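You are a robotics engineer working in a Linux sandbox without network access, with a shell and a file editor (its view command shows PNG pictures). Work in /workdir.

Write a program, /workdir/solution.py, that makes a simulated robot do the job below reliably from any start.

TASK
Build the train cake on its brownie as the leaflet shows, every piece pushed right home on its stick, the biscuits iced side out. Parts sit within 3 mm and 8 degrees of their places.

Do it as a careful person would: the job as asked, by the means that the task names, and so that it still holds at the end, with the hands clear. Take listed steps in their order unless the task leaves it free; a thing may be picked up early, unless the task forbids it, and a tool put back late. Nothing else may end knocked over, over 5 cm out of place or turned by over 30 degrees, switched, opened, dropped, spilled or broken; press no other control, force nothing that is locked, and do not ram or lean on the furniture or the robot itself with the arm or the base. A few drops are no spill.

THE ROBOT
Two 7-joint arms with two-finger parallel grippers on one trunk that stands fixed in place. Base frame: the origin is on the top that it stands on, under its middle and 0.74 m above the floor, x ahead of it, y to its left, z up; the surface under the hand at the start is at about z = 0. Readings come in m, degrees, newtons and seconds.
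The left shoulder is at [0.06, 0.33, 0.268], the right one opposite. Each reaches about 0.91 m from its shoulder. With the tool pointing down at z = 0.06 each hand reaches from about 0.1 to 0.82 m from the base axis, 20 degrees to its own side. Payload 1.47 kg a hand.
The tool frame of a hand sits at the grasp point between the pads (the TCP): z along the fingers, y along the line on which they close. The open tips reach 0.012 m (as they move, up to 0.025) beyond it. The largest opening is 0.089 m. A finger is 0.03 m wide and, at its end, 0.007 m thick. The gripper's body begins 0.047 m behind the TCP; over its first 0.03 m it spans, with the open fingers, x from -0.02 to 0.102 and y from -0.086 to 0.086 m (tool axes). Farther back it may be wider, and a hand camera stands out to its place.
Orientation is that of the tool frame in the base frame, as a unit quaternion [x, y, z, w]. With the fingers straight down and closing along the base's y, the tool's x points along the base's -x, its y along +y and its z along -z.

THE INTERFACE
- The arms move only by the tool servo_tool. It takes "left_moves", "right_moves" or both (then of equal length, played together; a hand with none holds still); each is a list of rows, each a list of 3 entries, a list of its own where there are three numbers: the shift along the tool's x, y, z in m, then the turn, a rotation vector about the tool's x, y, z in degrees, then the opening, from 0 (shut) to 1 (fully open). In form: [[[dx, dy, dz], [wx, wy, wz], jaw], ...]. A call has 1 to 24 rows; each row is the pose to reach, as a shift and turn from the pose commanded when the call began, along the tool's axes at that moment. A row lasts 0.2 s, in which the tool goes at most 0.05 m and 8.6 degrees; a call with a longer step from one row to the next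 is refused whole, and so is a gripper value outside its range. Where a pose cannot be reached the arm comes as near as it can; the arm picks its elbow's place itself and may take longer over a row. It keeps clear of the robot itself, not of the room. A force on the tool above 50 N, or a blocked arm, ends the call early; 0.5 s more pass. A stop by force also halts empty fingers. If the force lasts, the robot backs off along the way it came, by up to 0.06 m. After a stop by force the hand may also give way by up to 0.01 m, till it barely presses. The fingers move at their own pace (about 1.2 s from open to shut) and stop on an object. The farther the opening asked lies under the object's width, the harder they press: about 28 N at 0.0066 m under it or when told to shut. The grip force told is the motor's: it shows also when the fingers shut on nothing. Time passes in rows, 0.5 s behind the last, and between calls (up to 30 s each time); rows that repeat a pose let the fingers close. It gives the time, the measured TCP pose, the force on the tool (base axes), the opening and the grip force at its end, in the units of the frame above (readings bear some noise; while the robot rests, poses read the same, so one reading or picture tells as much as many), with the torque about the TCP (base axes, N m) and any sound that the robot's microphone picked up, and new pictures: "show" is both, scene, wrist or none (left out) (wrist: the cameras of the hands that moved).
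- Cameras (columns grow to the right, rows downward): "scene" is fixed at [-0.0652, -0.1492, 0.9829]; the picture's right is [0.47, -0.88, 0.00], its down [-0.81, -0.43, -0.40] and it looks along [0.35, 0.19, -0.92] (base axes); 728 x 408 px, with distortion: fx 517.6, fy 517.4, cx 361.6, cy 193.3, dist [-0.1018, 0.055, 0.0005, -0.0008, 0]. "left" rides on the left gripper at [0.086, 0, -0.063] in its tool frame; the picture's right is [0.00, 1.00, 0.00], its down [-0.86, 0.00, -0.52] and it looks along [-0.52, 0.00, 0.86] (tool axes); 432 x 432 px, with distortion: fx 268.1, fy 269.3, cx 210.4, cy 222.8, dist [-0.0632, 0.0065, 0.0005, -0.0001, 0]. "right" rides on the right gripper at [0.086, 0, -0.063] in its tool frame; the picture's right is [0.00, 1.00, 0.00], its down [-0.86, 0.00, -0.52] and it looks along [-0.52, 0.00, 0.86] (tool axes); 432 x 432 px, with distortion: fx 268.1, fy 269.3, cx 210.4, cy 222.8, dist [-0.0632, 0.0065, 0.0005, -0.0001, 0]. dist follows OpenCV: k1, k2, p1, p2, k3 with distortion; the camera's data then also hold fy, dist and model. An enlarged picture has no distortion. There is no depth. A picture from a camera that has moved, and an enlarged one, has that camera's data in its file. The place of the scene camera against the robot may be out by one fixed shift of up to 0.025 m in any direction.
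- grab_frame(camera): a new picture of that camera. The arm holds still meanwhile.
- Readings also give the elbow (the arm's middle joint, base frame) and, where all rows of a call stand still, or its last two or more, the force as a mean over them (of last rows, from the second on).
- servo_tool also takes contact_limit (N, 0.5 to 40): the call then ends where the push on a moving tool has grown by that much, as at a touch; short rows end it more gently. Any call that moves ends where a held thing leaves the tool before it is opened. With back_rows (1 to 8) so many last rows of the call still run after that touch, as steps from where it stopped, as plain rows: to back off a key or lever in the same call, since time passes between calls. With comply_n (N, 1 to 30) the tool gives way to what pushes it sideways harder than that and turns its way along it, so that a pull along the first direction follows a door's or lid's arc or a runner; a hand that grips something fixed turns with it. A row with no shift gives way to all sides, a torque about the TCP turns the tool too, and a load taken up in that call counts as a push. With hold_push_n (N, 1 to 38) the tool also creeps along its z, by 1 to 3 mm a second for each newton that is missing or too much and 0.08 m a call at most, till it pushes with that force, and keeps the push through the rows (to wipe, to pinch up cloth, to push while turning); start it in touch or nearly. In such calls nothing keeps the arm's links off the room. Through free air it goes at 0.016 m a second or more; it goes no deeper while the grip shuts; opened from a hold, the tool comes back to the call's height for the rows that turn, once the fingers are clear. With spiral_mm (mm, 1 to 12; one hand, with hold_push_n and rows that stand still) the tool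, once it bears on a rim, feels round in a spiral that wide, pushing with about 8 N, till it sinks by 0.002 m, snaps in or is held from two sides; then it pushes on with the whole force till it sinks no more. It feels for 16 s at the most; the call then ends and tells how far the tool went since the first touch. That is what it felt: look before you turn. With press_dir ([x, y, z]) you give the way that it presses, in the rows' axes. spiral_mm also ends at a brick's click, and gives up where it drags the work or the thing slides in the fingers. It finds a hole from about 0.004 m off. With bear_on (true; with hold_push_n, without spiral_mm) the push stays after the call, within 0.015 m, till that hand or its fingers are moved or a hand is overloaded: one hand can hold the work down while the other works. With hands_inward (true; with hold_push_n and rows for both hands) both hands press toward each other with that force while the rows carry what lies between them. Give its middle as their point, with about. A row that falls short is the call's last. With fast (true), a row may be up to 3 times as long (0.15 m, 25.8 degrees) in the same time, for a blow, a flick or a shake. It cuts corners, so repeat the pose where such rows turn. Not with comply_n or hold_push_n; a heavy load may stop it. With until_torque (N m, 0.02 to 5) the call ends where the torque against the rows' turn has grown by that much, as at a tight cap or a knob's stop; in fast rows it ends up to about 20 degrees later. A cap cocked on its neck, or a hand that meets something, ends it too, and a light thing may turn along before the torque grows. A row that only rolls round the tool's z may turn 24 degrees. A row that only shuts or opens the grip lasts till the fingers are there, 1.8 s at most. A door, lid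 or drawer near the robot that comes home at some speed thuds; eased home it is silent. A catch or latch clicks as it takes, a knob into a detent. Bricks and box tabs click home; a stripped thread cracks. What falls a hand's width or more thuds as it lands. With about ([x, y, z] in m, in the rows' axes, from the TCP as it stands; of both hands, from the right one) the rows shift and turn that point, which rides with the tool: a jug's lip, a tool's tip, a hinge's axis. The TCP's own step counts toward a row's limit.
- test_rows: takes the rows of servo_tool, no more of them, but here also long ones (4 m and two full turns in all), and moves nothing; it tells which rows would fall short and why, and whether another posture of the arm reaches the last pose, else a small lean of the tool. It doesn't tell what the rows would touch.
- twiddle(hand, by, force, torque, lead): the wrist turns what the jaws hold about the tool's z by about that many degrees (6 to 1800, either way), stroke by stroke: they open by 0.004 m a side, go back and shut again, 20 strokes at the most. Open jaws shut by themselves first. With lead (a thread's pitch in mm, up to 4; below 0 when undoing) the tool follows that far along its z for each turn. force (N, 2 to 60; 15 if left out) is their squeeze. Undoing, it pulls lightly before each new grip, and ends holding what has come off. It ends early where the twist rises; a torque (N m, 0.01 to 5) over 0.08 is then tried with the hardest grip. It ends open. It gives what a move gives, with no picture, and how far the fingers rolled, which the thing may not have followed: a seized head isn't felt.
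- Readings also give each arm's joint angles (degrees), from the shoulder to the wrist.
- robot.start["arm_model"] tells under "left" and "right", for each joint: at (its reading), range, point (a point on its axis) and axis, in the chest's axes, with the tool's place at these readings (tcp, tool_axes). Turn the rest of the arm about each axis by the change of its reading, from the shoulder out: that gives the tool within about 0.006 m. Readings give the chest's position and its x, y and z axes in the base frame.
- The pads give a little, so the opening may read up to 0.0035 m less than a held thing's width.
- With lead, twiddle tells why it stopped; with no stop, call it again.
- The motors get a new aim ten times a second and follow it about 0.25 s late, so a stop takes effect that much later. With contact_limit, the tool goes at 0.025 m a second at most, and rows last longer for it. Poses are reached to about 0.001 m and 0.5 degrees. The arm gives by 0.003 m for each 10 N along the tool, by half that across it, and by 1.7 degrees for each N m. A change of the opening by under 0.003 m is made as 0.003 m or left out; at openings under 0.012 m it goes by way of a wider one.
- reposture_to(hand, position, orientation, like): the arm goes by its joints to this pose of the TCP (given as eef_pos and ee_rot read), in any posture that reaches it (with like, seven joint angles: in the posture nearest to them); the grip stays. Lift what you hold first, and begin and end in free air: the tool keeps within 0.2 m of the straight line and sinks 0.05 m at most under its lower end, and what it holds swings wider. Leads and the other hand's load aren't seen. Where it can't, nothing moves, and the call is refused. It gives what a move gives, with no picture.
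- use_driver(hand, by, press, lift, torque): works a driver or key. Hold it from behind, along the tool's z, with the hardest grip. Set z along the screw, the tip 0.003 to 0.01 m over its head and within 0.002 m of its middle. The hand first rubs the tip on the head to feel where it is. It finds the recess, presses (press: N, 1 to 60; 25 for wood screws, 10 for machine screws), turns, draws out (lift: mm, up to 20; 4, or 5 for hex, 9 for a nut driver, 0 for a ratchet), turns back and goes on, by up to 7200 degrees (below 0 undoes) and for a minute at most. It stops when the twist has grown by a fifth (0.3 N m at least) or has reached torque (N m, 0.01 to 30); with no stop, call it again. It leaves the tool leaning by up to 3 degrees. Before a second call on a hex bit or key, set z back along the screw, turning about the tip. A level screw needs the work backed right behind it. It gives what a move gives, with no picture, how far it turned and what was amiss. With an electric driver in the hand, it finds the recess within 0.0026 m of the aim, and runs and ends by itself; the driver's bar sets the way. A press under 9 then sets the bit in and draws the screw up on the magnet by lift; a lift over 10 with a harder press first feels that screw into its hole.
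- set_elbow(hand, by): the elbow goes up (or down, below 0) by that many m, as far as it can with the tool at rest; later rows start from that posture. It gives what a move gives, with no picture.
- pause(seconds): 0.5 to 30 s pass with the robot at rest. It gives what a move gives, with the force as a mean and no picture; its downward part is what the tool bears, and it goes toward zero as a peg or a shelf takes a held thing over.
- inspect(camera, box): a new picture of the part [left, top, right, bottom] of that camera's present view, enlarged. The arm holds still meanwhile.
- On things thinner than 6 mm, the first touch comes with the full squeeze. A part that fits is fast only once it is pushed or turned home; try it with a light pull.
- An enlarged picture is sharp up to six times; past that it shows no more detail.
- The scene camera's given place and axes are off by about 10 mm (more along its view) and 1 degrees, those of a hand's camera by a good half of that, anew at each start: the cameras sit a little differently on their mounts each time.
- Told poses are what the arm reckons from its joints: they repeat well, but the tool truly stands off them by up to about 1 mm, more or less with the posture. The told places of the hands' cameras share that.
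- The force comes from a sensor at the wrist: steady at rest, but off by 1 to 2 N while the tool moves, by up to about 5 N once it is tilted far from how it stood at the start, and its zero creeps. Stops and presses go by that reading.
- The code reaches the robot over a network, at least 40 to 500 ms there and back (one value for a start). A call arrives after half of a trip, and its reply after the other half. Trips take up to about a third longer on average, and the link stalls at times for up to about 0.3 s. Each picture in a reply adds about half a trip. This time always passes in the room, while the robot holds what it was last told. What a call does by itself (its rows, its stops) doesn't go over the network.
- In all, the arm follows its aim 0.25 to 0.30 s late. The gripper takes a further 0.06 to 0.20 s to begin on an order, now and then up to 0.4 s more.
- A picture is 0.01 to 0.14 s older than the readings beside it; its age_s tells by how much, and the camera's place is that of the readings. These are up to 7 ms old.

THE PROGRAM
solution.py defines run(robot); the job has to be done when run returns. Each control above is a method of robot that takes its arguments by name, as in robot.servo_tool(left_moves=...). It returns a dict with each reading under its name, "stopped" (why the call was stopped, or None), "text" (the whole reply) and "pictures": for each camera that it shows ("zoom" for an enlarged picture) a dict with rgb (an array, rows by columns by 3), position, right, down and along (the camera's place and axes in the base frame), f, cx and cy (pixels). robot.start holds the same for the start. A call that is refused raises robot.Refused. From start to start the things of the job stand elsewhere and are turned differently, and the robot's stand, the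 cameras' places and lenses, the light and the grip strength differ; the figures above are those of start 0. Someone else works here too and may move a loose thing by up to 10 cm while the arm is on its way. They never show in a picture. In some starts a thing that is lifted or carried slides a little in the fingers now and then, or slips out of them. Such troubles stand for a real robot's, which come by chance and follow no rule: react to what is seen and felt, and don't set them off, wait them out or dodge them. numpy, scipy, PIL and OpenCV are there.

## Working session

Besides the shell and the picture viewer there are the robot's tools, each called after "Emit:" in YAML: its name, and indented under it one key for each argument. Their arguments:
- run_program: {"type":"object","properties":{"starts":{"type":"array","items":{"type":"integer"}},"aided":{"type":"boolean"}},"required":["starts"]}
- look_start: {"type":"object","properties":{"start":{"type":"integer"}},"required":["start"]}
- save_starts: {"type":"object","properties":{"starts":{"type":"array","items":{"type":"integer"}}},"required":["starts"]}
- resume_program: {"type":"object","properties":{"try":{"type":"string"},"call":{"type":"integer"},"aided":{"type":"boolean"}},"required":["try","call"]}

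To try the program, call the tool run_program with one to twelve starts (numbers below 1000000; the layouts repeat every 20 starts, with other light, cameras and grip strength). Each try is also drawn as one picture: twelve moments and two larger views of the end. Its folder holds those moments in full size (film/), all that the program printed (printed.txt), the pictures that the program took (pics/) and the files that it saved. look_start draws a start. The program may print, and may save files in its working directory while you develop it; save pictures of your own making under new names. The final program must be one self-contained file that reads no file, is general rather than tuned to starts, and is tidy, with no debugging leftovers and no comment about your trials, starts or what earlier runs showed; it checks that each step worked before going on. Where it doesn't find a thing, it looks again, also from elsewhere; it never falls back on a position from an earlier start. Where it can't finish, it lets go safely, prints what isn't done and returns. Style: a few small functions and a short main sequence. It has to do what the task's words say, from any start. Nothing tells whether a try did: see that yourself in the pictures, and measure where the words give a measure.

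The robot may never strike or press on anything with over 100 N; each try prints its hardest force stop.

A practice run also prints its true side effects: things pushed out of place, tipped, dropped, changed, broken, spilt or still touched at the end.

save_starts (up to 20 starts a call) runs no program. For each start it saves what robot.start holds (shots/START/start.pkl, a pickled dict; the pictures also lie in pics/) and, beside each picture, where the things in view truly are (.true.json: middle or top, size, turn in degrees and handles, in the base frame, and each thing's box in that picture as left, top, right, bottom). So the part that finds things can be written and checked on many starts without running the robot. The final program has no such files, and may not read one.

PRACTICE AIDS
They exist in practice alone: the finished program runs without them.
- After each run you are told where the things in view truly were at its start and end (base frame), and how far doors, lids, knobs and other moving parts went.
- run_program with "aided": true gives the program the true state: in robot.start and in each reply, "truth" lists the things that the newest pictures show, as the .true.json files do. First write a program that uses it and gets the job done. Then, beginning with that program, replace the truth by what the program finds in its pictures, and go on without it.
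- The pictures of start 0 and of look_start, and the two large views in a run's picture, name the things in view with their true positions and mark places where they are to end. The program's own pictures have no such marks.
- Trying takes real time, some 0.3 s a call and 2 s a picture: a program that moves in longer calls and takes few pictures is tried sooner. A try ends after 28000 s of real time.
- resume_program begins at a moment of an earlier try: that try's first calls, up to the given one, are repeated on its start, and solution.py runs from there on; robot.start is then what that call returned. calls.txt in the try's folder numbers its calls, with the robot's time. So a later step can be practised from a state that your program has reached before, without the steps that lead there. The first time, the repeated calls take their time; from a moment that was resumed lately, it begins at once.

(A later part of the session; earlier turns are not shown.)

```bash
cd /workdir; cat src/g_job.py
```

```text
# ---------------------------------------------------------------- taking and leaving a piece

def grip(arm, piece, width):
    """Closes the fingers on a piece, which they bring to their middle. A grip that is too light is made anew."""
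    for more in (0, 1.2, 2.4):
        if more:
            arm.set_jaw(width + 11 * MM)
        arm.set_jaw(width - (piece.kind.squeeze + more) * MM)
        if arm.steady_grip() >= piece.kind.least:
            break
    if not arm.gripping():
        arm.set_jaw(width + 11 * MM)
        raise Trouble(f'the fingers found no {piece.kind.name}')
    arm.load, arm.held, arm.width = piece, inv(arm.T) @ piece.T, width
    arm.held[1, 3] -= apply(arm.held, piece.kind.heart)[1]


def release(arm):
    """Opens the fingers and draws them back from the piece."""
    arm.load = None
    arm.set_jaw(arm.width + 6 * MM)
    arm.move(arm.aim @ shift(0, 0, -45), step=0.01)


def come_down(scene, arm, T, thing):
    """Brings the hand to a pose near a thing, unless the thing is seen from above to have been moved."""
    *way, _ = scene.way(arm, T)
    if apart(arm.aim, T)[0] > 0.06:
        scene.make_room(arm)
        arm.move(*way)
        scene.confirm(thing, arm.look(thing))
        arm.move(T, step=0.02)
    else:
        scene.travel(arm, T)


def close_in(arm, T):
    """Slides the open fingers round a piece. If their tips meet the ground just before, they stay a little higher."""
    try:
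        arm.move(T @ shift(0, 0, -30), T, step=0.005, contact_limit=5)
    except Trouble:
        note('  touched', (arm.T - T)[:3, 3] * 1e3, arm.get('contact_force'))
        if apart(arm.T, T)[0] > 3 * MM:
            raise
        arm.move(lifted(arm.T, MM))


def take(scene, arm, piece, grasp):
    """Brings the hand over a piece, makes sure that it is still there, and grips it."""
    arm.set_jaw(grasp.width + 11 * MM)
    come_down(scene, arm, piece.T @ grasp.T @ shift(0, 0, -45), piece)
    view = arm.look(piece)
    piece.T, arm.aim = scene.confirm(piece, view), arm.T
    dump(view, [piece], scene.others(piece))
    try:
        close_in(arm, piece.T @ grasp.T)
        grip(arm, piece, grasp.width)
    except Trouble:
        arm.refused.append(piece.T @ grasp.T)
        arm.move(arm.aim @ shift(0, 0, -45), step=0.01)
        raise


def sight_load(scene, arm):
    """Sees how the piece sits in the fingers. A hard one slides along them or downward; a soft one also swivels."""
    piece, closing = arm.load, arm.held[1, :3]
    squash = pose(0, np.eye(3) - piece.kind.soft * max(0, 1 - arm.get('opening') / arm.width) * np.outer(closing, closing))
    views, pads, finds = [arm.look(piece)], arm.T @ shift(0, 0, 18), []
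    slides = [(0, 0, 0, 1.5), (0, 0, 0, 4), (0, 0, 0, 8), (0, 4, 0, 3), (0, 9, 0, 5), (0, -6, 0, 5)]
    if piece.kind.soft:
        slides += [(7, 0, 0, 5), (-7, 0, 0, 5)] + [(0, 0, angle, 6 if abs(angle) > 20 else 4) for angle in (12, -12, 28, -28)]
    doubt = (3 if piece.kind.soft else 0.15 + 2 * abs(arm.T[2, 0]), 0.5, 3, 2, 8, 2)
    for x, z, angle, reach in slides:
        guess = piece.at(pads @ shift(x, 0, z) @ turn(EY, angle) @ inv(pads) @ arm.T @ arm.held @ squash)
        finds.append(fit(guess, views, scene.others(), doubt, np.geomspace(reach, 0.5, 6), pads[:3, :3]))
        if finds[-1][1] > 0.88:
            break
    found, quality = max(finds, key=lambda find: find[1] + 0.04 * (find is finds[0]))
    T = found.T @ inv(squash)
    if piece.kind is BOILER:
        T, contrast = roll_by_holes(T, views[0])
        note('  holes', contrast)
        quality *= contrast > 0.2
    note('  in hand', quality, len(finds), Thing(piece.shape, inv(arm.T) @ T), piece.at(arm.held), arm.get('grasp_force'))
    dump(views[0], [found])
    if quality < 0.25 or not arm.gripping():
        raise Trouble(f'the {piece.kind.name} is not to be seen in the fingers')
    piece.T, arm.held = T, inv(arm.T) @ T
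    if piece.kind.pegged and (quality < 0.6 or steepness(inv(arm.held)) > 0.87):
        raise Trouble(f'the stick of the {piece.kind.name} is not to be seen')


def pick_up(scene, piece, plan):
    """Takes and lifts a piece, then sees how it sits in the fingers, and which way round."""
    arm, piece.T = plan.arm, plan.places[0]
    take(scene, arm, piece, plan.grasp)
    arm.move(lifted(arm.aim, 0.035), step=0.005)
    sight_load(scene, arm)
    if piece.kind.front is not None:
        scene.accept(piece, piece, [arm.look(piece)])
        arm.held = inv(arm.T) @ piece.T


def feel_along(arm, home, axis, start, end, limit):
    """Slides the load along the axis from start to end, in mm before the tool pose home, till it meets limit (N).

    It gives way to what pushes it sideways. Returns how far out it stopped.
    """
    arm.rest()
    idle, give, out = arm.get('contact_force'), np.zeros(3), start
    while out > end:
        out = max(end, out - (1.5 if out < 3.5 else min(out - 3, 3 if start - out < 11 else 20)))
        for _ in range(3):
            arm.move(pose(axis * out * MM + give) @ home)
            force = arm.get('contact_force') - idle
            push = force @ axis
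            sideways = force - push * axis
            give += sideways * 0.25 * MM * (np.linalg.norm(sideways) > 1)
            note('    out', out, 'push', push, 'side', sideways, 'g', arm.get('grasp_force'), (arm.T - arm.aim)[:3, 3] * 1e3)
            if push < limit or np.linalg.norm(sideways) < max(1.5, 0.5 * push):
                break
        if push > limit:
            break
    note('  felt to', out)
    return out


def lay_down(scene, arm):
    """Lays the load down where there is room, if possible in the way from which it is best taken."""
    piece = arm.load
    if plan := choose_laying(scene, piece):
        home = plan.places[0] @ inv(arm.held)
    else:
        spot = roomy_spots(scene, piece)[0]
        home = hand_pose(0, np.degrees(rotvec(arm.bearing(spot)[:3, :3])[2]))
        home = pose(spot + [0, 0, 0.006 - apply(home, arm.bulk()[0])[:, 2].min()]) @ home
    scene.travel(arm, lifted(home, 0.04))
    arm.move(lifted(home, 0.006), step=0.005, contact_limit=5)
    feel_along(arm, lifted(home, -0.006), EZ, 12, -6, 1.2)
    release(arm)


def free_hands(scene):
    """After trouble: lays down what a hand still holds, and notes where a lost piece will have fallen."""
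    for arm in scene.arms:
        with contextlib.suppress(Trouble):
            if arm.load and arm.gripping():
                lay_down(scene, arm)
        with contextlib.suppress(Trouble):
            if arm.load and not arm.gripping():
                arm.load.T, arm.load.evidence = pose(arm.load.centre * [1, 1, 0]) @ arm.load.kind.rests[0], 0
                release(arm)
            scene.rise(arm)


# ---------------------------------------------------------------- the job

HOME = 1.5  # how far (mm) a piece may seem to stand off its seat


class Step:
    """A piece's seat on the brownie or the boiler (mm). It slides on against its own z, over a travel (mm).

    Let go of up to so many mm short of the seat, it still stays on.
    """

    def __init__(self, name, kind, on, position, attitude, travel, short):
        self.name, self.kind, self.on, self.seat = name, kind, on, shift(position) @ attitude
        self.travel, self.shorts = travel, (0, 0.68 * short, short)

    def base(self, scene):
        return next(thing for thing in scene.train if thing.kind is self.on)


STEPS = [Step('front right wheel', SMALL, CHASSIS, (47, -42.7, 36.4), turn(EX, 90), 16.3, 8),
         Step('rear right wheel', LARGE, CHASSIS, (-57, -42.7, 42.4), turn(EX, 90), 16.3, 8),
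         Step('front left wheel', SMALL, CHASSIS, (47, 42.7, 36.4), turn(EX, -90), 16.3, 8),
         Step('rear left wheel', LARGE, CHASSIS, (-57, 42.7, 42.4), turn(EX, -90), 16.3, 8),
         Step('right buffer', RING, CHASSIS, (91.1, -21, 38.1), turn(EY, 90), 19.4, 9.5),
         Step('left buffer', RING, CHASSIS, (91.1, 21, 38.1), turn(EY, 90), 19.4, 9.5),
         Step('boiler', BOILER, CHASSIS, (25, 0, 80.2), LEVEL, 22.4, 10),
         Step('boiler door', BISCUIT, BOILER, (56.8, 0, 2), turn(EY, 90), 16, 8),
         Step('cab', CAB, CHASSIS, (-60, 0, 56), LEVEL, 81.4, 10),
         Step('roof', ROOF, CHASSIS, (-60, 0, 124.3), LEVEL, 13.5, 6),
         Step('dome', GUMDROP, BOILER, (-27, 0, 25.8), LEVEL, 20, 12),
         Step('funnel', FUNNEL, BOILER, (27, 0, 26), LEVEL, 20, 12)]

BOILER_SEAT = next(step.seat for step in STEPS if step.kind is BOILER)


def sight_base(scene, base, views):
    """Corrects the place of the brownie or the boiler from views of it; tells whether it is still there."""
    guess = base if base.kind is CHASSIS else base.at(scene.train[0].T @ BOILER_SEAT)
    finds = []
    for doubt, reaches in ((2, (5, 3, 2, 1.2, 0.7)), (8, (13, 10, 7, 4, 2, 1.2, 0.7))):
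        finds.append(fit(guess, views, scene.others(base), (doubt, doubt, 0.7, 0.2, 0.2, 0.7 * doubt), reaches, base.T[:3, :3]))
        if finds[0][1] > 0.75:
            break
    found, quality = max(finds, key=lambda find: find[1] + 0.05 * (find is finds[0]))
    note('  base', quality, found, guess, [find[1] * 100 for find in finds])
    dump(views[0], [found], scene.others(base))
    if quality > 0.35:
        scene.put(base, found.T)
    return quality > 0.35


def line_up(scene, arm, step):
    """Brings the load before the tip of its stick. Gives the piece's seat, and how far short (mm) the hand must stop."""
    base = step.base(scene)
    for _ in range(5):
        for short in step.shorts:
            stop = seating(scene, arm.load, step, short)
            if plan := choose(scene, stop):
                break
        else:
            break
        place = inv(base.T) @ plan.places[0]
        planned = stop.path(base.T @ place @ inv(arm.held))[0]
        try:
            come_down(scene, arm, lifted(planned, 0.03), scene.train[0])
            sight_load(scene, arm)
            if not sight_base(scene, base, [arm.look(base)]):
                raise Moved(f'the {base.kind.name} has been moved')
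        except Moved:
            scene.locate(scene.train[0])
            continue
        before = stop.path(base.T @ place @ inv(arm.held))[0]
        if within(before, planned, 6, 6):
            arm.aim = arm.T
            arm.move(lifted(before, 0.03), before, step=0.005, contact_limit=5)
            return pose(-stop.axis * short * MM) @ base.T @ place, short
    raise Trouble(f'the {step.name} cannot be lined up')


def slide_on(scene, arm, step, home, axis, short):
    """Slides the load along its stick; tells whether it went on. A piece that can swivel is watched for a miss."""
    start, entered, held = step.travel + 5, step.travel - 6, arm.held
    try:
        if arm.load.kind.pegged:
            out = feel_along(arm, home, axis, start, entered, 2.3)
            sight_load(scene, arm)
            if out > entered or not within(arm.held, held, 4, 14):
                return False
            start = entered
        return feel_along(arm, home, axis, start, short or -3, 2.3) < step.travel - 7
    except Trouble:
        if arm.gripping():
            arm.move(pose(axis * (step.travel + 5) * MM) @ home, step=0.004)
        raise


def leave_on(scene, arm):
    """Lets go of the load, which counts as part of the train till its seat is checked."""
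    scene.loose.remove(arm.load)
    scene.train.append(arm.load)
    release(arm)


def push_on(scene, arm, step):
    """Puts the load on its stick, and lets go of it once it is as far on as the hand can bring it."""
    base, piece, start = step.base(scene), arm.load, step.travel + 5
    for _ in range(3):
        seat, short = line_up(scene, arm, step)
        seat = inv(base.T) @ seat
        sight_load(scene, arm)
        sight_base(scene, base, [arm.look(base)])
        home, axis, arm.aim = base.T @ seat @ inv(arm.held), (base.T @ step.seat)[:3, 2], arm.T
        if not within(pose(axis * start * MM) @ home, arm.T, 10, 10):
            continue
        arm.move(pose(axis * start * MM) @ home)
        if slide_on(scene, arm, step, home, axis, short):
            return leave_on(scene, arm)
        arm.move(pose(axis * start * MM) @ home, step=0.004)
    raise Trouble(f'the {step.name} does not go on')


def push_home(scene, piece, step, gap):
    """Grips a piece that stands off its seat by gap (mm) anew, sets it straight and pushes it home."""
    plan = choose(scene, seating(scene, piece, step))
    if plan is None:
        raise Trouble(f'the {step.name} cannot be reached')
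    arm, seat, axis = plan.arm, plan.places[0], (step.base(scene).T @ step.seat)[:3, 2]
    piece.T = min(piece.kind.alike(piece.T), key=lambda T: apart(T, seat)[1])
    take(scene, arm, piece, plan.grasp._replace(T=inv(piece.T) @ pose(axis * gap * MM) @ seat @ plan.grasp.T))
    try:
        if not piece.kind.soft:
            sight_load(scene, arm)
            arm.move(pose(piece.T[:3, 3], seat[:3, :3]) @ inv(arm.held))
        feel_along(arm, pose(-axis * gap * MM) @ arm.aim, axis, gap, -3, 3.2)
    finally:
        release(arm)


def standing_off(scene, piece, step, views, least):
    """How far (mm) a piece stands off its seat; infinite unless the least share of its edges shows it on its stick."""
    seat, others, finds = step.base(scene).T @ step.seat, scene.others(piece), []
    place = min(piece.kind.alike(seat), key=lambda T: apart(T, piece.T)[1])
    for gap, reach in ((0, 1.5), (0, 4), (4, 4), (8, 4), (12, 4)):
        guess = piece.at(pose(seat[:3, 2] * gap * MM) @ place)
        finds.append(fit(guess, views, others, (0.7, 0.7, 4, 3, 3, 2), np.geomspace(reach, 0.6, 5), seat[:3, :3]))
        if finds[-1][1] > 0.85:
            break
    found, quality = max(finds, key=lambda find: find[1])
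    note('  seated', step.name, quality, len(finds), inv(place) @ found.T)
    dump(views[0], [found], others)
    if quality < least:
        return np.inf
    piece.T = found.T
    return (inv(seat) @ found.T)[2, 3] / MM


def check_seat(scene, piece, step):
    """How far (mm) a piece stands off its seat: seen from where a hand is, and from better places if in doubt."""
    base, arm = step.base(scene), min(scene.arms, key=lambda arm: apart(arm.T, piece.T)[0])
    sight_base(scene, base, [arm.look(base)])
    gap = standing_off(scene, piece, step, [arm.look(piece)], 0.55)
    if gap > HOME:
        wide, close = zip(*[(arm.look(base), arm.look(piece)) for arm in scene.circle(piece.centre, 0.25, 2, piece)])
        if not sight_base(scene, base, wide):
            scene.locate(scene.train[0])
            raise Trouble('the brownie has been moved')
        gap = standing_off(scene, piece, step, close, 0.7 if piece.kind is GUMDROP else 0.45)
    return gap


def move_aside(scene, piece, start):
    """Lays a piece down at a roomy spot, if a hand can take it; tells whether it could."""
    if plan := choose_laying(scene, piece, start):
        pick_up(scene, piece, plan)
        lay_down(scene, plan.arm)
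    return plan is not None


def bring(scene, piece, step):
    """Puts a piece on its stick. Where no grasp serves for that, it lays the piece, or what is in the way, elsewhere."""
    scene.locate_with_neighbours(piece)
    start, end = taking(scene, piece), seating(scene, piece, step)
    for short in step.shorts:
        if plan := choose(scene, start, seating(scene, piece, step, short) if short else end):
            pick_up(scene, piece, plan)
            return push_on(scene, plan.arm, step)
    seat_free = choose(scene, end)
    if not (seat_free and move_aside(scene, piece, start)):
        crowded = piece.centre if seat_free else end.places[0, :3, 3]
        neighbour = min(set(scene.loose) - {piece}, key=lambda thing: thing.distance(crowded[None])[0], default=piece)
        scene.locate(neighbour)
        move_aside(scene, neighbour, taking(scene, neighbour))


def mount(scene, piece, step):
    """Works on a step till its piece is seen to be home."""
    for _ in range(8):
        try:
            if piece in scene.loose:
                bring(scene, piece, step)
            if piece in scene.train:
                gap = check_seat(scene, piece, step)
                if gap <= HOME:
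                    return
                if gap < np.inf:
                    push_home(scene, piece, step, gap)
                else:
                    scene.train.remove(piece)
                    scene.loose.append(piece)
        except Trouble as trouble:
            note('TROUBLE', trouble)
            arm, seat = scene.holder(piece), step.base(scene).T @ step.seat
            with contextlib.suppress(Trouble):
                if arm and piece in scene.loose and np.hypot(*(piece.T - seat)[:2, 3]) < 0.025 and not arm.gripping():
                    piece.T = seat
                    leave_on(scene, arm)
            free_hands(scene)
    raise Trouble(f'the {step.name} could not be put on')


def allot(scene):
    """The piece for each step: of two alike, the nearer one."""
    pieces = {}
    for step in STEPS:
        spare = [piece for piece in scene.loose if piece.kind is step.kind and piece not in pieces.values()]
        pieces[step] = min(spare, key=lambda piece: apart(piece.T, scene.train[0].T @ step.seat)[0])
    return pieces


def unseated(scene, pieces):
    """Looks at the train from both sides; gives the steps whose pieces do not seem to be home."""
    brownie = scene.train[0]
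    views = [scene.glance(arm, brownie.centre, azimuth, 25, 0.3) for arm in scene.arms for azimuth in (40, 110)]
    sight_base(scene, brownie, views)
    return [step for step, piece in pieces.items() if standing_off(scene, piece, step, views, 0.35) > 2]


def run(robot):
    scene, todo = Scene(robot), list(STEPS)
    try:
        scene.survey([step.kind for step in STEPS])
        pieces = allot(scene)
        for final in (False, True):
            while todo:
                note('=====', todo[0].name, scene.arms[0].read['time'], scene.arms[1].read['time'])
                mount(scene, pieces[todo[0]], todo[0])
                todo.pop(0)
            todo = [] if final else unseated(scene, pieces)
    except Trouble as trouble:
        print(f'Stopped: {trouble}. Not done: {", ".join(step.name for step in todo)}.')
    with contextlib.suppress(Trouble):
        free_hands(scene)
        scene.make_room()
```

```bash
cd /workdir; cat src/a_geometry.py src/b_things.py
```

```text
"""Builds the train cake: finds each piece with the hand cameras, pushes it home on its stick and checks it."""
import collections
import contextlib
import functools
import itertools

import cv2
import numpy as np
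from scipy.spatial.transform import Rotation

MM = 0.001
FULL_OPENING = 0.0888
CAMERA = np.array([0.086, 0, -0.063])  # in the tool's frame
EX, EY, EZ = np.eye(3)


# ---------------------------------------------------------------- poses and solids

def unit(v):
    return v / np.maximum(np.linalg.norm(v, axis=-1, keepdims=True), 1e-12)


def across(axis):
    """Two unit vectors square to an axis and to each other."""
    u = unit(np.cross(axis, EZ if abs(axis[2]) < 0.9 else EX))
    return u, np.cross(axis, u)


def pose(position, axes=np.eye(3)):
    T = np.eye(4)
    T[:3, :3], T[:3, 3] = axes, position
    return T


def shift(*mm):
    return pose(np.ravel(mm) * MM)


def turn(axis, degrees):
    return pose(0, Rotation.from_rotvec(axis * np.radians(degrees)).as_matrix())


def lifted(T, height):
    return pose(EZ * height) @ T


def upright(T):
    """The pose set flat on the table."""
    return pose(T[:3, 3] * [1, 1, 0]) @ turn(EZ, np.degrees(np.arctan2(T[1, 0], T[0, 0])))


def apply(T, points):
    return points @ T[:3, :3].T + T[:3, 3]


def rotvec(axes):
    return Rotation.from_matrix(axes).as_rotvec()


def apart(A, B):
    """How far two poses lie apart, in m and degrees."""
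    cosine = (np.trace(A[:3, :3].T @ B[:3, :3]) - 1) / 2
    return np.linalg.norm(A[:3, 3] - B[:3, 3]), np.degrees(np.arccos(np.clip(cosine, -1, 1)))


def within(A, B, mm, degrees):
    return all(np.less(apart(A, B), (mm * MM, degrees)))


def spaced(length, step):
    """Fractions that spread points evenly along a length."""
    n = max(2, round(length / step))
    return (np.arange(n)[:, None] + 0.5) / n


inv = np.linalg.inv


class Shape:
    """Painted boxes and cones, given in mm, with points along their edges. A smooth shape shows its outline only."""

    def __init__(self, step, smooth=False):
        self.step, self.smooth, self.boxes, self.cones, self.edges = step * MM, smooth, [], [], []
        self.low, self.high = np.full(3, np.inf), np.full(3, -np.inf)

    def grow(self, low, high):
        self.low, self.high = np.minimum(self.low, low), np.maximum(self.high, high)
        self.centre, self.radius = (self.low + self.high) / 2, np.linalg.norm(self.high - self.low) / 2

    def box(self, a, b, paint):
        low, high = np.minimum(a, b) * MM, np.maximum(a, b) * MM
        self.boxes.append((low, high, paint))
        self.grow(low, high)
        size = high - low
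        for axis in np.flatnonzero(size > 2.1 * MM):
            ends = [{0} if i == axis else {0, 1} if size[i] > 1.2 * MM else {0.5} for i in range(3)]
            t = spaced(size[axis], self.step)
            for corner in itertools.product(*ends):
                self.edges.append((low + (corner + t * np.eye(3)[axis]) * size, np.eye(3)[axis] + 0 * t))

    def lathe(self, origin, axis, profile, paint, rims=()):
        """A body of revolution from (height, radius) pairs; rims are the pairs that show as an edge."""
        origin, profile = np.array(origin) * MM, np.array(profile) * MM
        for (h0, r0), (h1, r1) in zip(profile, profile[1:]):
            self.cones.append((origin + h0 * axis, axis, h1 - h0, r0, r1, paint))
        for h, r in profile:
            self.grow(origin + h * axis - r * (1 - abs(axis)), origin + h * axis + r * (1 - abs(axis)))
        u, v = across(axis)
        for h, r in profile[list(rims)]:
            t = 2 * np.pi * spaced(max(2 * np.pi * r, 10 * self.step), self.step)
            self.edges.append((origin + h * axis + r * (np.cos(t) * u + np.sin(t) * v), np.cos(t) * v - np.sin(t) * u))

    def outline(self, eye):
        """Points and directions of all edges and of the cones' silhouettes, as seen from eye."""
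        edges = list(self.edges)
        for origin, axis, length, r0, r1, _ in self.cones:
            height = (eye - origin) @ axis
            out = eye - origin - height * axis
            c = (r0 + (r1 - r0) * height / length) / max(np.linalg.norm(out), 1e-9)
            if length > 1.4 * MM and abs(c) < 0.98:
                t = spaced(length, self.step)
                for sign in (1, -1):
                    side = c * unit(out) + sign * np.sqrt(1 - c * c) * np.cross(axis, unit(out))
                    run = length * axis + (r1 - r0) * side
                    edges.append((origin + r0 * side + t * run, unit(run) + 0 * t))
        return [np.concatenate(part) for part in zip(*edges)]

    def cast(self, eye, rays):
        """For each ray from eye: how many of its lengths away it first meets the shape, and the paint there."""
        depth, paints = np.full(len(rays), np.inf), np.full(len(rays), '', 'U8')

        def meet(t, hit, paint):
            hit = hit & (t > 0) & (t < depth)
            depth[hit], paints[hit] = t[hit], paint

        with np.errstate(all='ignore'):
            for low, high, paint in self.boxes:
                a, b = (low - eye)[:, None] / rays.T, (high - eye)[:, None] / rays.T
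                near, far = np.minimum(a, b), np.maximum(a, b)
                near = np.maximum(np.maximum(near[0], near[1]), near[2])
                meet(near, (near < far[0]) & (near < far[1]) & (near < far[2]), paint)
            squared = (rays * rays).sum(1)
            for origin, axis, length, r0, r1, paint in self.cones:
                eye_h, ray_h, slope = (eye - origin) @ axis, rays @ axis, (r1 - r0) / length
                out, eye_r = eye - origin - eye_h * axis, r0 + slope * eye_h
                a, b, c = squared - ray_h ** 2, rays @ out, out @ out
                A, B = a - (slope * ray_h) ** 2, b - eye_r * slope * ray_h
                t = (-B - np.sqrt(B * B - A * (c - eye_r ** 2))) / A
                meet(t, abs(eye_h + t * ray_h - length / 2) <= length / 2, paint)
                for h, r in ((0, r0), (length, r1)):
                    t = (h - eye_h) / ray_h
                    meet(t, (a * t + 2 * b) * t + c <= r * r, paint)
        return depth, paints

    def distance(self, points):
        """How far points lie outside the shape (below 0: inside). Mere markings are left out."""
        def outside(*beyond):
            return np.sqrt(sum(np.maximum(b, 0) ** 2 for b in beyond)) + np.minimum(np.maximum.reduce(beyond), 0)

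        found = [outside(*(abs(points - (low + high) / 2) - (high - low) / 2).T)
                 for low, high, _ in self.boxes if min(high - low) > 1.1 * MM]
        for origin, axis, length, r0, r1, _ in self.cones:
            if length > 1.1 * MM:
                h = (points - origin) @ axis
                r = np.sqrt(np.maximum(((points - origin) ** 2).sum(1) - h * h, 0))
                found.append(outside(abs(h - length / 2) - length / 2, r - np.interp(h, (0, length), (r0, r1))))
        return np.minimum.reduce(found)


# ---------------------------------------------------------------- what the things look like

def add_stick(shape, foot, axis, length, paint='white'):
    shape.lathe(foot, axis, [(0, 3), (length - 4.2, 3), (length, 1.2)], paint, [2])


def add_spot(shape, middle, axis, radius, paint='dark', height=0.05):
    shape.lathe(middle, axis, [(0, radius), (height, radius)], paint, [1])


def chassis_shape():
    """The brownie on its blue track; x points to the train's front, the origin lies on the table."""
    s = Shape(3)
    s.box([-119.2, -74.5, 0], [119.2, 74.5, 12], 'blue')
    for x in range(-105, 106, 30):
        s.box([x - 5, -66, 11.8], [x + 5, 66, 12.4], 'tan')
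    s.box([-92.7, -32.9, 25], [84.6, 32.9, 55.6], 'brown')
    for side in (1, -1):
        for x, z in ((47, 36.4), (-57, 42.4)):
            s.lathe([x, side * 32.9, z], side * EY, [(0, 6.8), (4.8, 6.8)], 'white', [0, 1])
            add_stick(s, [x, side * 37.7, z], side * EY, 16.3)
        add_stick(s, [84.6, side * 21, 38.1], EX, 19.4)
        add_stick(s, [-60, side * 16, 55.6], EZ, 81.4)
        add_stick(s, [25 + side * 27, 0, 55.6], EZ, 22.4)
    return s


def disc_shape(radius, half, paint, icing=None):
    """A biscuit or ring sweet; z points out of the iced side."""
    s = Shape(2)
    profile = [(-half, radius - 1.2), (1.2 - half, radius), (half - 1.2, radius), (half, radius - 1.2)]
    s.lathe([0, 0, 0], EZ, profile, paint, range(4))
    add_spot(s, [0, 0, -half], -EZ, 4.2, 'hole')
    if icing:
        add_spot(s, [0, 0, half], EZ, radius - (3.5 if icing == 'red' else 3), icing, 0.7)
        add_spot(s, [0, 0, half + 0.7], EZ, 4.55, 'hole')
    else:
        add_spot(s, [0, 0, half], EZ, 4.2, 'hole')
    return s


def boiler_shape():
    s = Shape(2.5)
    s.lathe([0, 0, 0], EX, [(-52, 27), (52, 27)], 'green', [0, 1])
    for x in (-46, 0, 46):
        s.lathe([x, 0, 0], EX, [(-2.1, 27.6), (2.1, 27.6)], 'yellow', [0, 1])
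    for end in (1, -1):
        add_spot(s, [end * 52, 0, 0], end * EX, 22.4, 'tan', 0.3)
        add_spot(s, [end * 27, 0, 26.7], EZ, 3.35, height=0.35)
    add_stick(s, [52, 0, 2], EX, 16)
    return s


def cab_shape():
    s = Shape(2.5)
    s.box([-25.55, -27.75, 0], [25.55, 27.75, 67.6], 'red')
    for side in (1, -1):
        add_spot(s, [0, side * 16, 67.6], EZ, 3.7)
        for inset, proud, paint in ((0, 1, 'yellow'), (1.9, 1.05, 'glass')):
            s.box([side * 25.55, inset - 18.8, 39.5 + inset], [side * (25.55 + proud), 18.8 - inset, 62.6 - inset], paint)
            s.box([inset - 16.9, side * 27.75, 36 + inset], [16.9 - inset, side * (27.75 + proud), 59 - inset], paint)
    return s


def roof_shape():
    s = Shape(2)
    s.box([-27.6, -34.7, 0], [27.6, 34.7, 9.2], 'brown')
    s.lathe([0, 0, 9.2], EZ, [(0, 6.4), (10.8, 6.4), (12.8, 4.9)], 'yellow', [0, 2])
    for side in (1, -1):
        add_spot(s, [0, side * 16, 9.2], EZ, 4)
        s.box([side * 21 - 1, -31, 9.2], [side * 21 + 1, 31, 10.2], 'white')
    return s


def gumdrop_shape():
    s = Shape(1.2, smooth=True)
    s.lathe([0, 0, 0], EZ, [(0, 11.5), (11, 11.5), (18, 8), (20.2, 1.4)], 'orange', range(4))
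    add_stick(s, [0, 0, 0], -EZ, 20, 'pale')
    return s


def funnel_shape():
    s = Shape(1.5)
    s.lathe([0, 0, 0], EZ, [(0, 9), (18, 9), (34, 16)], 'wafer', [0])
    s.lathe([0, 0, 0], EZ, [(34, 16.1), (40.2, 16.1)], 'brown', [0, 1])
    s.cones.append((EZ * 40.2 * MM, EZ, 7 * MM, 12 * MM, 10 * MM, 'white'))
    add_stick(s, [0, 0, 0], -EZ, 20, 'pale')
    return s


def board_shape(side):
    """A cake board with its holders and its block; x points away from the robot."""
    s = Shape(4)
    s.box([-115, -125, 0], [115, 125, 8], 'white')
    for x, y in [(-80, -85 * side), (-80, 0)] + [(-5, -80)] * (side < 0):
        s.box([x - 11, y - 22, 8], [x + 11, y + 22, 16], 'tan')
        s.box([x - 9, y - 10, 16], [x + 9, y + 10, 25], 'tan')
    s.box([-91, 80 * side - 11, 8], [-69, 80 * side + 11, 25], 'tan')
    s.box([59, 85 * side - 16, 8], [91, 85 * side + 16, 32], 'tan')
    add_spot(s, [75, 85 * side, 32], EZ, 3.4)
    return s


def plan_view_shape():
    """The leaflet's picture of the cake from above; x runs up the page from the middle of its foot."""
    s = Shape(3)
    s.box([14, -180, 0], [83, -70, 0.2], 'blue')
    s.box([35, -138, 0], [62, -88, 0.4], 'green')
    s.box([33, -166, 0], [64, -141, 0.4], 'brown')
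    return s


def leaflet_shape():
    s = plan_view_shape()
    s.box([0, -210, -3], [305, 210, 0], 'white')
    return s


def stand_shape():
    """The robot's columns and its camera pole, with the room that it keeps round them."""
    s = Shape(50)
    s.box([-25, -31, 0], [78, 31, 108], 'dark')
    for x, y, radius, height in ((60, 330, 65, 300), (60, -330, 65, 300), (-25, 0, 35, 900)):
        s.lathe([x, y, 0], EZ, [(0, radius), (height, radius)], 'dark')
    return s


def finger_reach(opening):
    """How far (mm) the fingertips stand beyond the TCP; they swing on a parallelogram."""
    return np.sqrt(58 ** 2 - (opening / 2 - 7) ** 2) - 33


def hand_boxes(opening):
    """The gripper in the tool frame (mm): two corners and the spacing of test points for each box."""
    half, tip = opening / 2, finger_reach(opening)
    finger = [([-15, half, tip - 9], [15, half + 7, tip], 3.5), ([-15, half, tip - 43], [15, half + 14, tip - 9], 5),
              ([-11, half, tip - 56], [11, half + 28, tip - 43], 8), ([-11, 0, -85], [11, min(half + 50, 87), tip - 56], 10)]
    mirrored = [(np.multiply(a, [1, -1, 1]), np.multiply(b, [1, -1, 1]), step) for a, b, step in finger]
    return finger + mirrored + [([-24, -52, -70], [32, 52, -45], 10), ([-45, -52, -150], [37, 52, -70], 18),
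                                ([-57, -25, -120], [-30, 25, -80], 14), ([32, -18, -110], [112, 18, -46], 10),
                                ([-40, -40, -270], [40, 40, -150], 30), ([-60, -60, -320], [60, 60, -270], 40)]


def hand_shape(opening):
    s = Shape(50)
    for a, b, _ in hand_boxes(opening / MM)[:9]:
        s.box(a, b, 'dark')
    return s


@functools.lru_cache
def hand_points(opening):
    """Points all over the hand, and how far each must keep from a thing to stand for its patch."""
    points, margins = [], []
    for a, b, step in hand_boxes(opening / MM):
        grid = np.stack(np.meshgrid(*[np.linspace(p, q, int(abs(p - q) / step) + 2) for p, q in zip(a, b)]), -1)
        skin = np.ones(grid.shape[:3], bool)
        skin[1:-1, 1:-1, 1:-1] = False
        points.append(grid[skin] * MM)
        margins.append(np.full(skin.sum(), 0.3 * step * MM))
    return np.concatenate(points), np.concatenate(margins)


class Thing:
    """A shape at a place. Its evidence tells how clearly it has been seen which way round it is."""

    def __init__(self, shape, T, kind=None):
        self.shape, self.T, self.kind, self.evidence = shape, T, kind, 0

    def at(self, T):
        return Thing(self.shape, T, self.kind)

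    @property
    def centre(self):
        return apply(self.T, self.shape.centre)

    @property
    def heart(self):
        return apply(self.T, self.kind.heart)

    @property
    def points(self):
        return apply(self.T, self.shape.outline(EZ + EX)[0])

    def overlaps(self, others):
        return any(other.distance(self.heart[None])[0] < 3 * MM for other in others)

    def cast(self, eye, rays):
        back = inv(self.T)
        return self.shape.cast(apply(back, eye), rays @ back[:3, :3].T)

    def distance(self, points):
        return self.shape.distance(apply(inv(self.T), points))


def grasps(middle, closing, approach, width, leans, offsets, depths, cost=0):
    """Ways to hold a thing at a point (mm): the tool's pose on it, its width there, and how awkward that is.

    The hand leans about the closing line; the point lies an offset beside the pads' middle, a depth from their tips.
    """
    axes = pose(np.array(middle) * MM, np.array([np.cross(closing, approach), closing, approach]).T)
    return [Grasp(axes @ turn(EY, lean) @ turn(EZ, side) @ shift(offset, 0, depth - finger_reach(width)), width * MM,
                  cost + (offset / 10) ** 4 + 0.7 * depths.index(depth))
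            for lean, side, offset, depth in itertools.product(leans, (0, 180), offsets, depths)]


def steepness(T):
    """How much from above (up to 1) the hand's camera sees a piece, given the tool's pose on that."""
    return unit(apply(T, CAMERA))[2]


def showing_stick(holds):
    """Those grasps in which the hand's camera sees a piece's stick; the more from the side, the better."""
    slopes = [steepness(grasp.T) for grasp in holds]
    return [grasp._replace(cost=grasp.cost + 20 * max(0, slope - 0.45)) for grasp, slope in zip(holds, slopes) if slope < 0.8]


def sparing(point, holds):
    """Those grasps in which the pads keep off a point (mm) of the thing."""
    places = [apply(inv(grasp.T), np.array(point) * MM) / MM for grasp in holds]
    return [grasp for grasp, (x, _, z) in zip(holds, places) if abs(x) > 15 or z > finger_reach(grasp.width / MM)]


Grasp = collections.namedtuple('Grasp', 'T width cost')


class Kind:
    """A sort of thing: its shape and telling paint, the ways it may rest, as (turn, height in mm), and be held.

    flip turns it into a pose that looks much the same; twin, into one that is just as good. A thing with a front
    differs from its flip on that face alone. A soft thing is squeezed by few mm, and by more only if the grip
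    stays under the least force (N) that carries it.
    """

    def __init__(self, name, shape, paint, rests, holds=(), flip=None, twin=None, front=None, squeeze=None, least=0):
        self.name, self.shape, self.paint, self.grasps, self.front = name, shape, paint, holds, front
        self.squeeze, self.soft, self.least = squeeze or 4.5, squeeze is not None, least
        self.rests = [shift(0, 0, height) @ T for T, height in rests]
        self.flips, self.twins = [[LEVEL] + [T] * (T is not None) for T in (flip, twin)]
        self.round = not shape.boxes and all(axis[2] for _, axis, *_ in shape.cones)
        self.pegged = self.round and self.soft
        self.heart = shape.centre + self.pegged * 10 * MM * EZ

    def alike(self, T, step=15):
        """All poses that are as good as T; round things are spun from where their y lies level."""
        level = np.degrees(np.arctan2(T[2, 1], T[2, 0]))
        spins = [turn(EZ, level + spin) for spin in range(0, 360, step)] if self.round else [LEVEL]
        return [T @ spin @ twin for spin in spins for twin in self.twins]


LEVEL, UPENDED, REVERSED, CROSSWISE = np.eye(4), turn(EX, 180), turn(EZ, 180), turn(EZ, 90)
OFFSETS = (0, 5, -5, 9, -9)


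def disc_kind(name, radius, half, paint, icing, holder):
    rests = [(turn(EY, 90), holder), (LEVEL, half + 4), (UPENDED, half + 4), (turn(EY, 90), radius + 4)]
    holds = grasps([0, 0, 0], EY, EX, 2 * radius - 1.4, range(-75, 76, 15), (0, 7, -7, 9.5, -9.5, 12, -12), (11, 7, 4))
    holds += grasps([0, 0, 0], EY, EX, 2 * radius - 1.4, (30, 45, -30, -45), (12.8, -12.8), [2.2], 2)
    sides = dict(flip=UPENDED, front=EZ) if icing else dict(twin=UPENDED)
    return Kind(name, disc_shape(radius, half, paint, icing), paint, rests, holds, **sides)


CHASSIS = Kind('brownie', chassis_shape(), 'blue', [(LEVEL, 0)], flip=REVERSED)
LEAFLET = Kind('leaflet', plan_view_shape(), 'blue', [(turn(EY, -60), 0)])
LARGE = disc_kind('large wheel', 27.9, 5, 'tan', 'red', 43)
SMALL = disc_kind('small wheel', 21.9, 5, 'tan', 'red', 37)
RING = disc_kind('ring sweet', 11, 6.5, 'pink', None, 35)
BISCUIT = disc_kind('chocolate biscuit', 24.85, 4.5, 'brown', 'yellow', 40)
BOILER = Kind('boiler', boiler_shape(), 'green', [(LEVEL, 30)], flip=REVERSED, front=EX, squeeze=5.8, least=1.6, holds=[
    grasp for x in (0, 12, -12, 24, -24) for roll in (0, 15, -15, 30, -30) for lean in range(-30, 31, 15)
    for grasp in grasps([x, 0, 0], turn(EX, roll)[:3, 1], -turn(EX, roll)[:3, 2], 54, [lean], [0], (15, 11, 8),
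                        (x / 7) ** 2 + abs(lean) / 2 + abs(roll) / 8)])
CAB = Kind('cab', cab_shape(), 'red', [(LEVEL, 6)], flip=CROSSWISE, twin=REVERSED, squeeze=5.3, least=1.1,
           holds=grasps([0, 0, 67.6], EX, -EZ, 52, (0, 15, -15, 30, -30), (0, 8, -8), (13.5, 11)))
ROOF = Kind('roof', roof_shape(), 'brown', [(LEVEL, 6)], flip=CROSSWISE, twin=REVERSED, holds=[
    grasp for closing, width in ((EY, 69.2), (EX, 55))
    for grasp in grasps([0, 0, 9.2], closing, -EZ, width, (0, 10, -10), (0, 9, -9), (6.5, 4.5))])
GUMDROP = Kind('gumdrop', gumdrop_shape(), 'orange', [(turn(EY, 93), 15), (LEVEL, 28), (UPENDED, 23)],
               showing_stick(grasps([0, 0, 7], EY, -EZ, 23, (0, 22, 34, *range(45, 151, 15)), OFFSETS, (8, 5, 3, 1.5))),
               flip=shift(0, 0, 18) @ UPENDED, squeeze=4)
FUNNEL = Kind('funnel', funnel_shape(), 'wafer', [(turn(EY, 78), 13), (turn(EY, 105), 28), (UPENDED, 44), (LEVEL, 32)],
              showing_stick(grasps([0, 0, 37], EY, -EZ, 31.5, range(0, 121, 15), OFFSETS, (10, 6))
                            + sparing([0, 0, 17], grasps([0, 0, 6], EY, -EZ, 18, range(60, 151, 15), OFFSETS, (7, 4), 3))),
              squeeze=2.5)
PLAINEST_FIRST = [BOILER, CAB, LARGE, ROOF, FUNNEL, BISCUIT, SMALL, GUMDROP, RING]
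```

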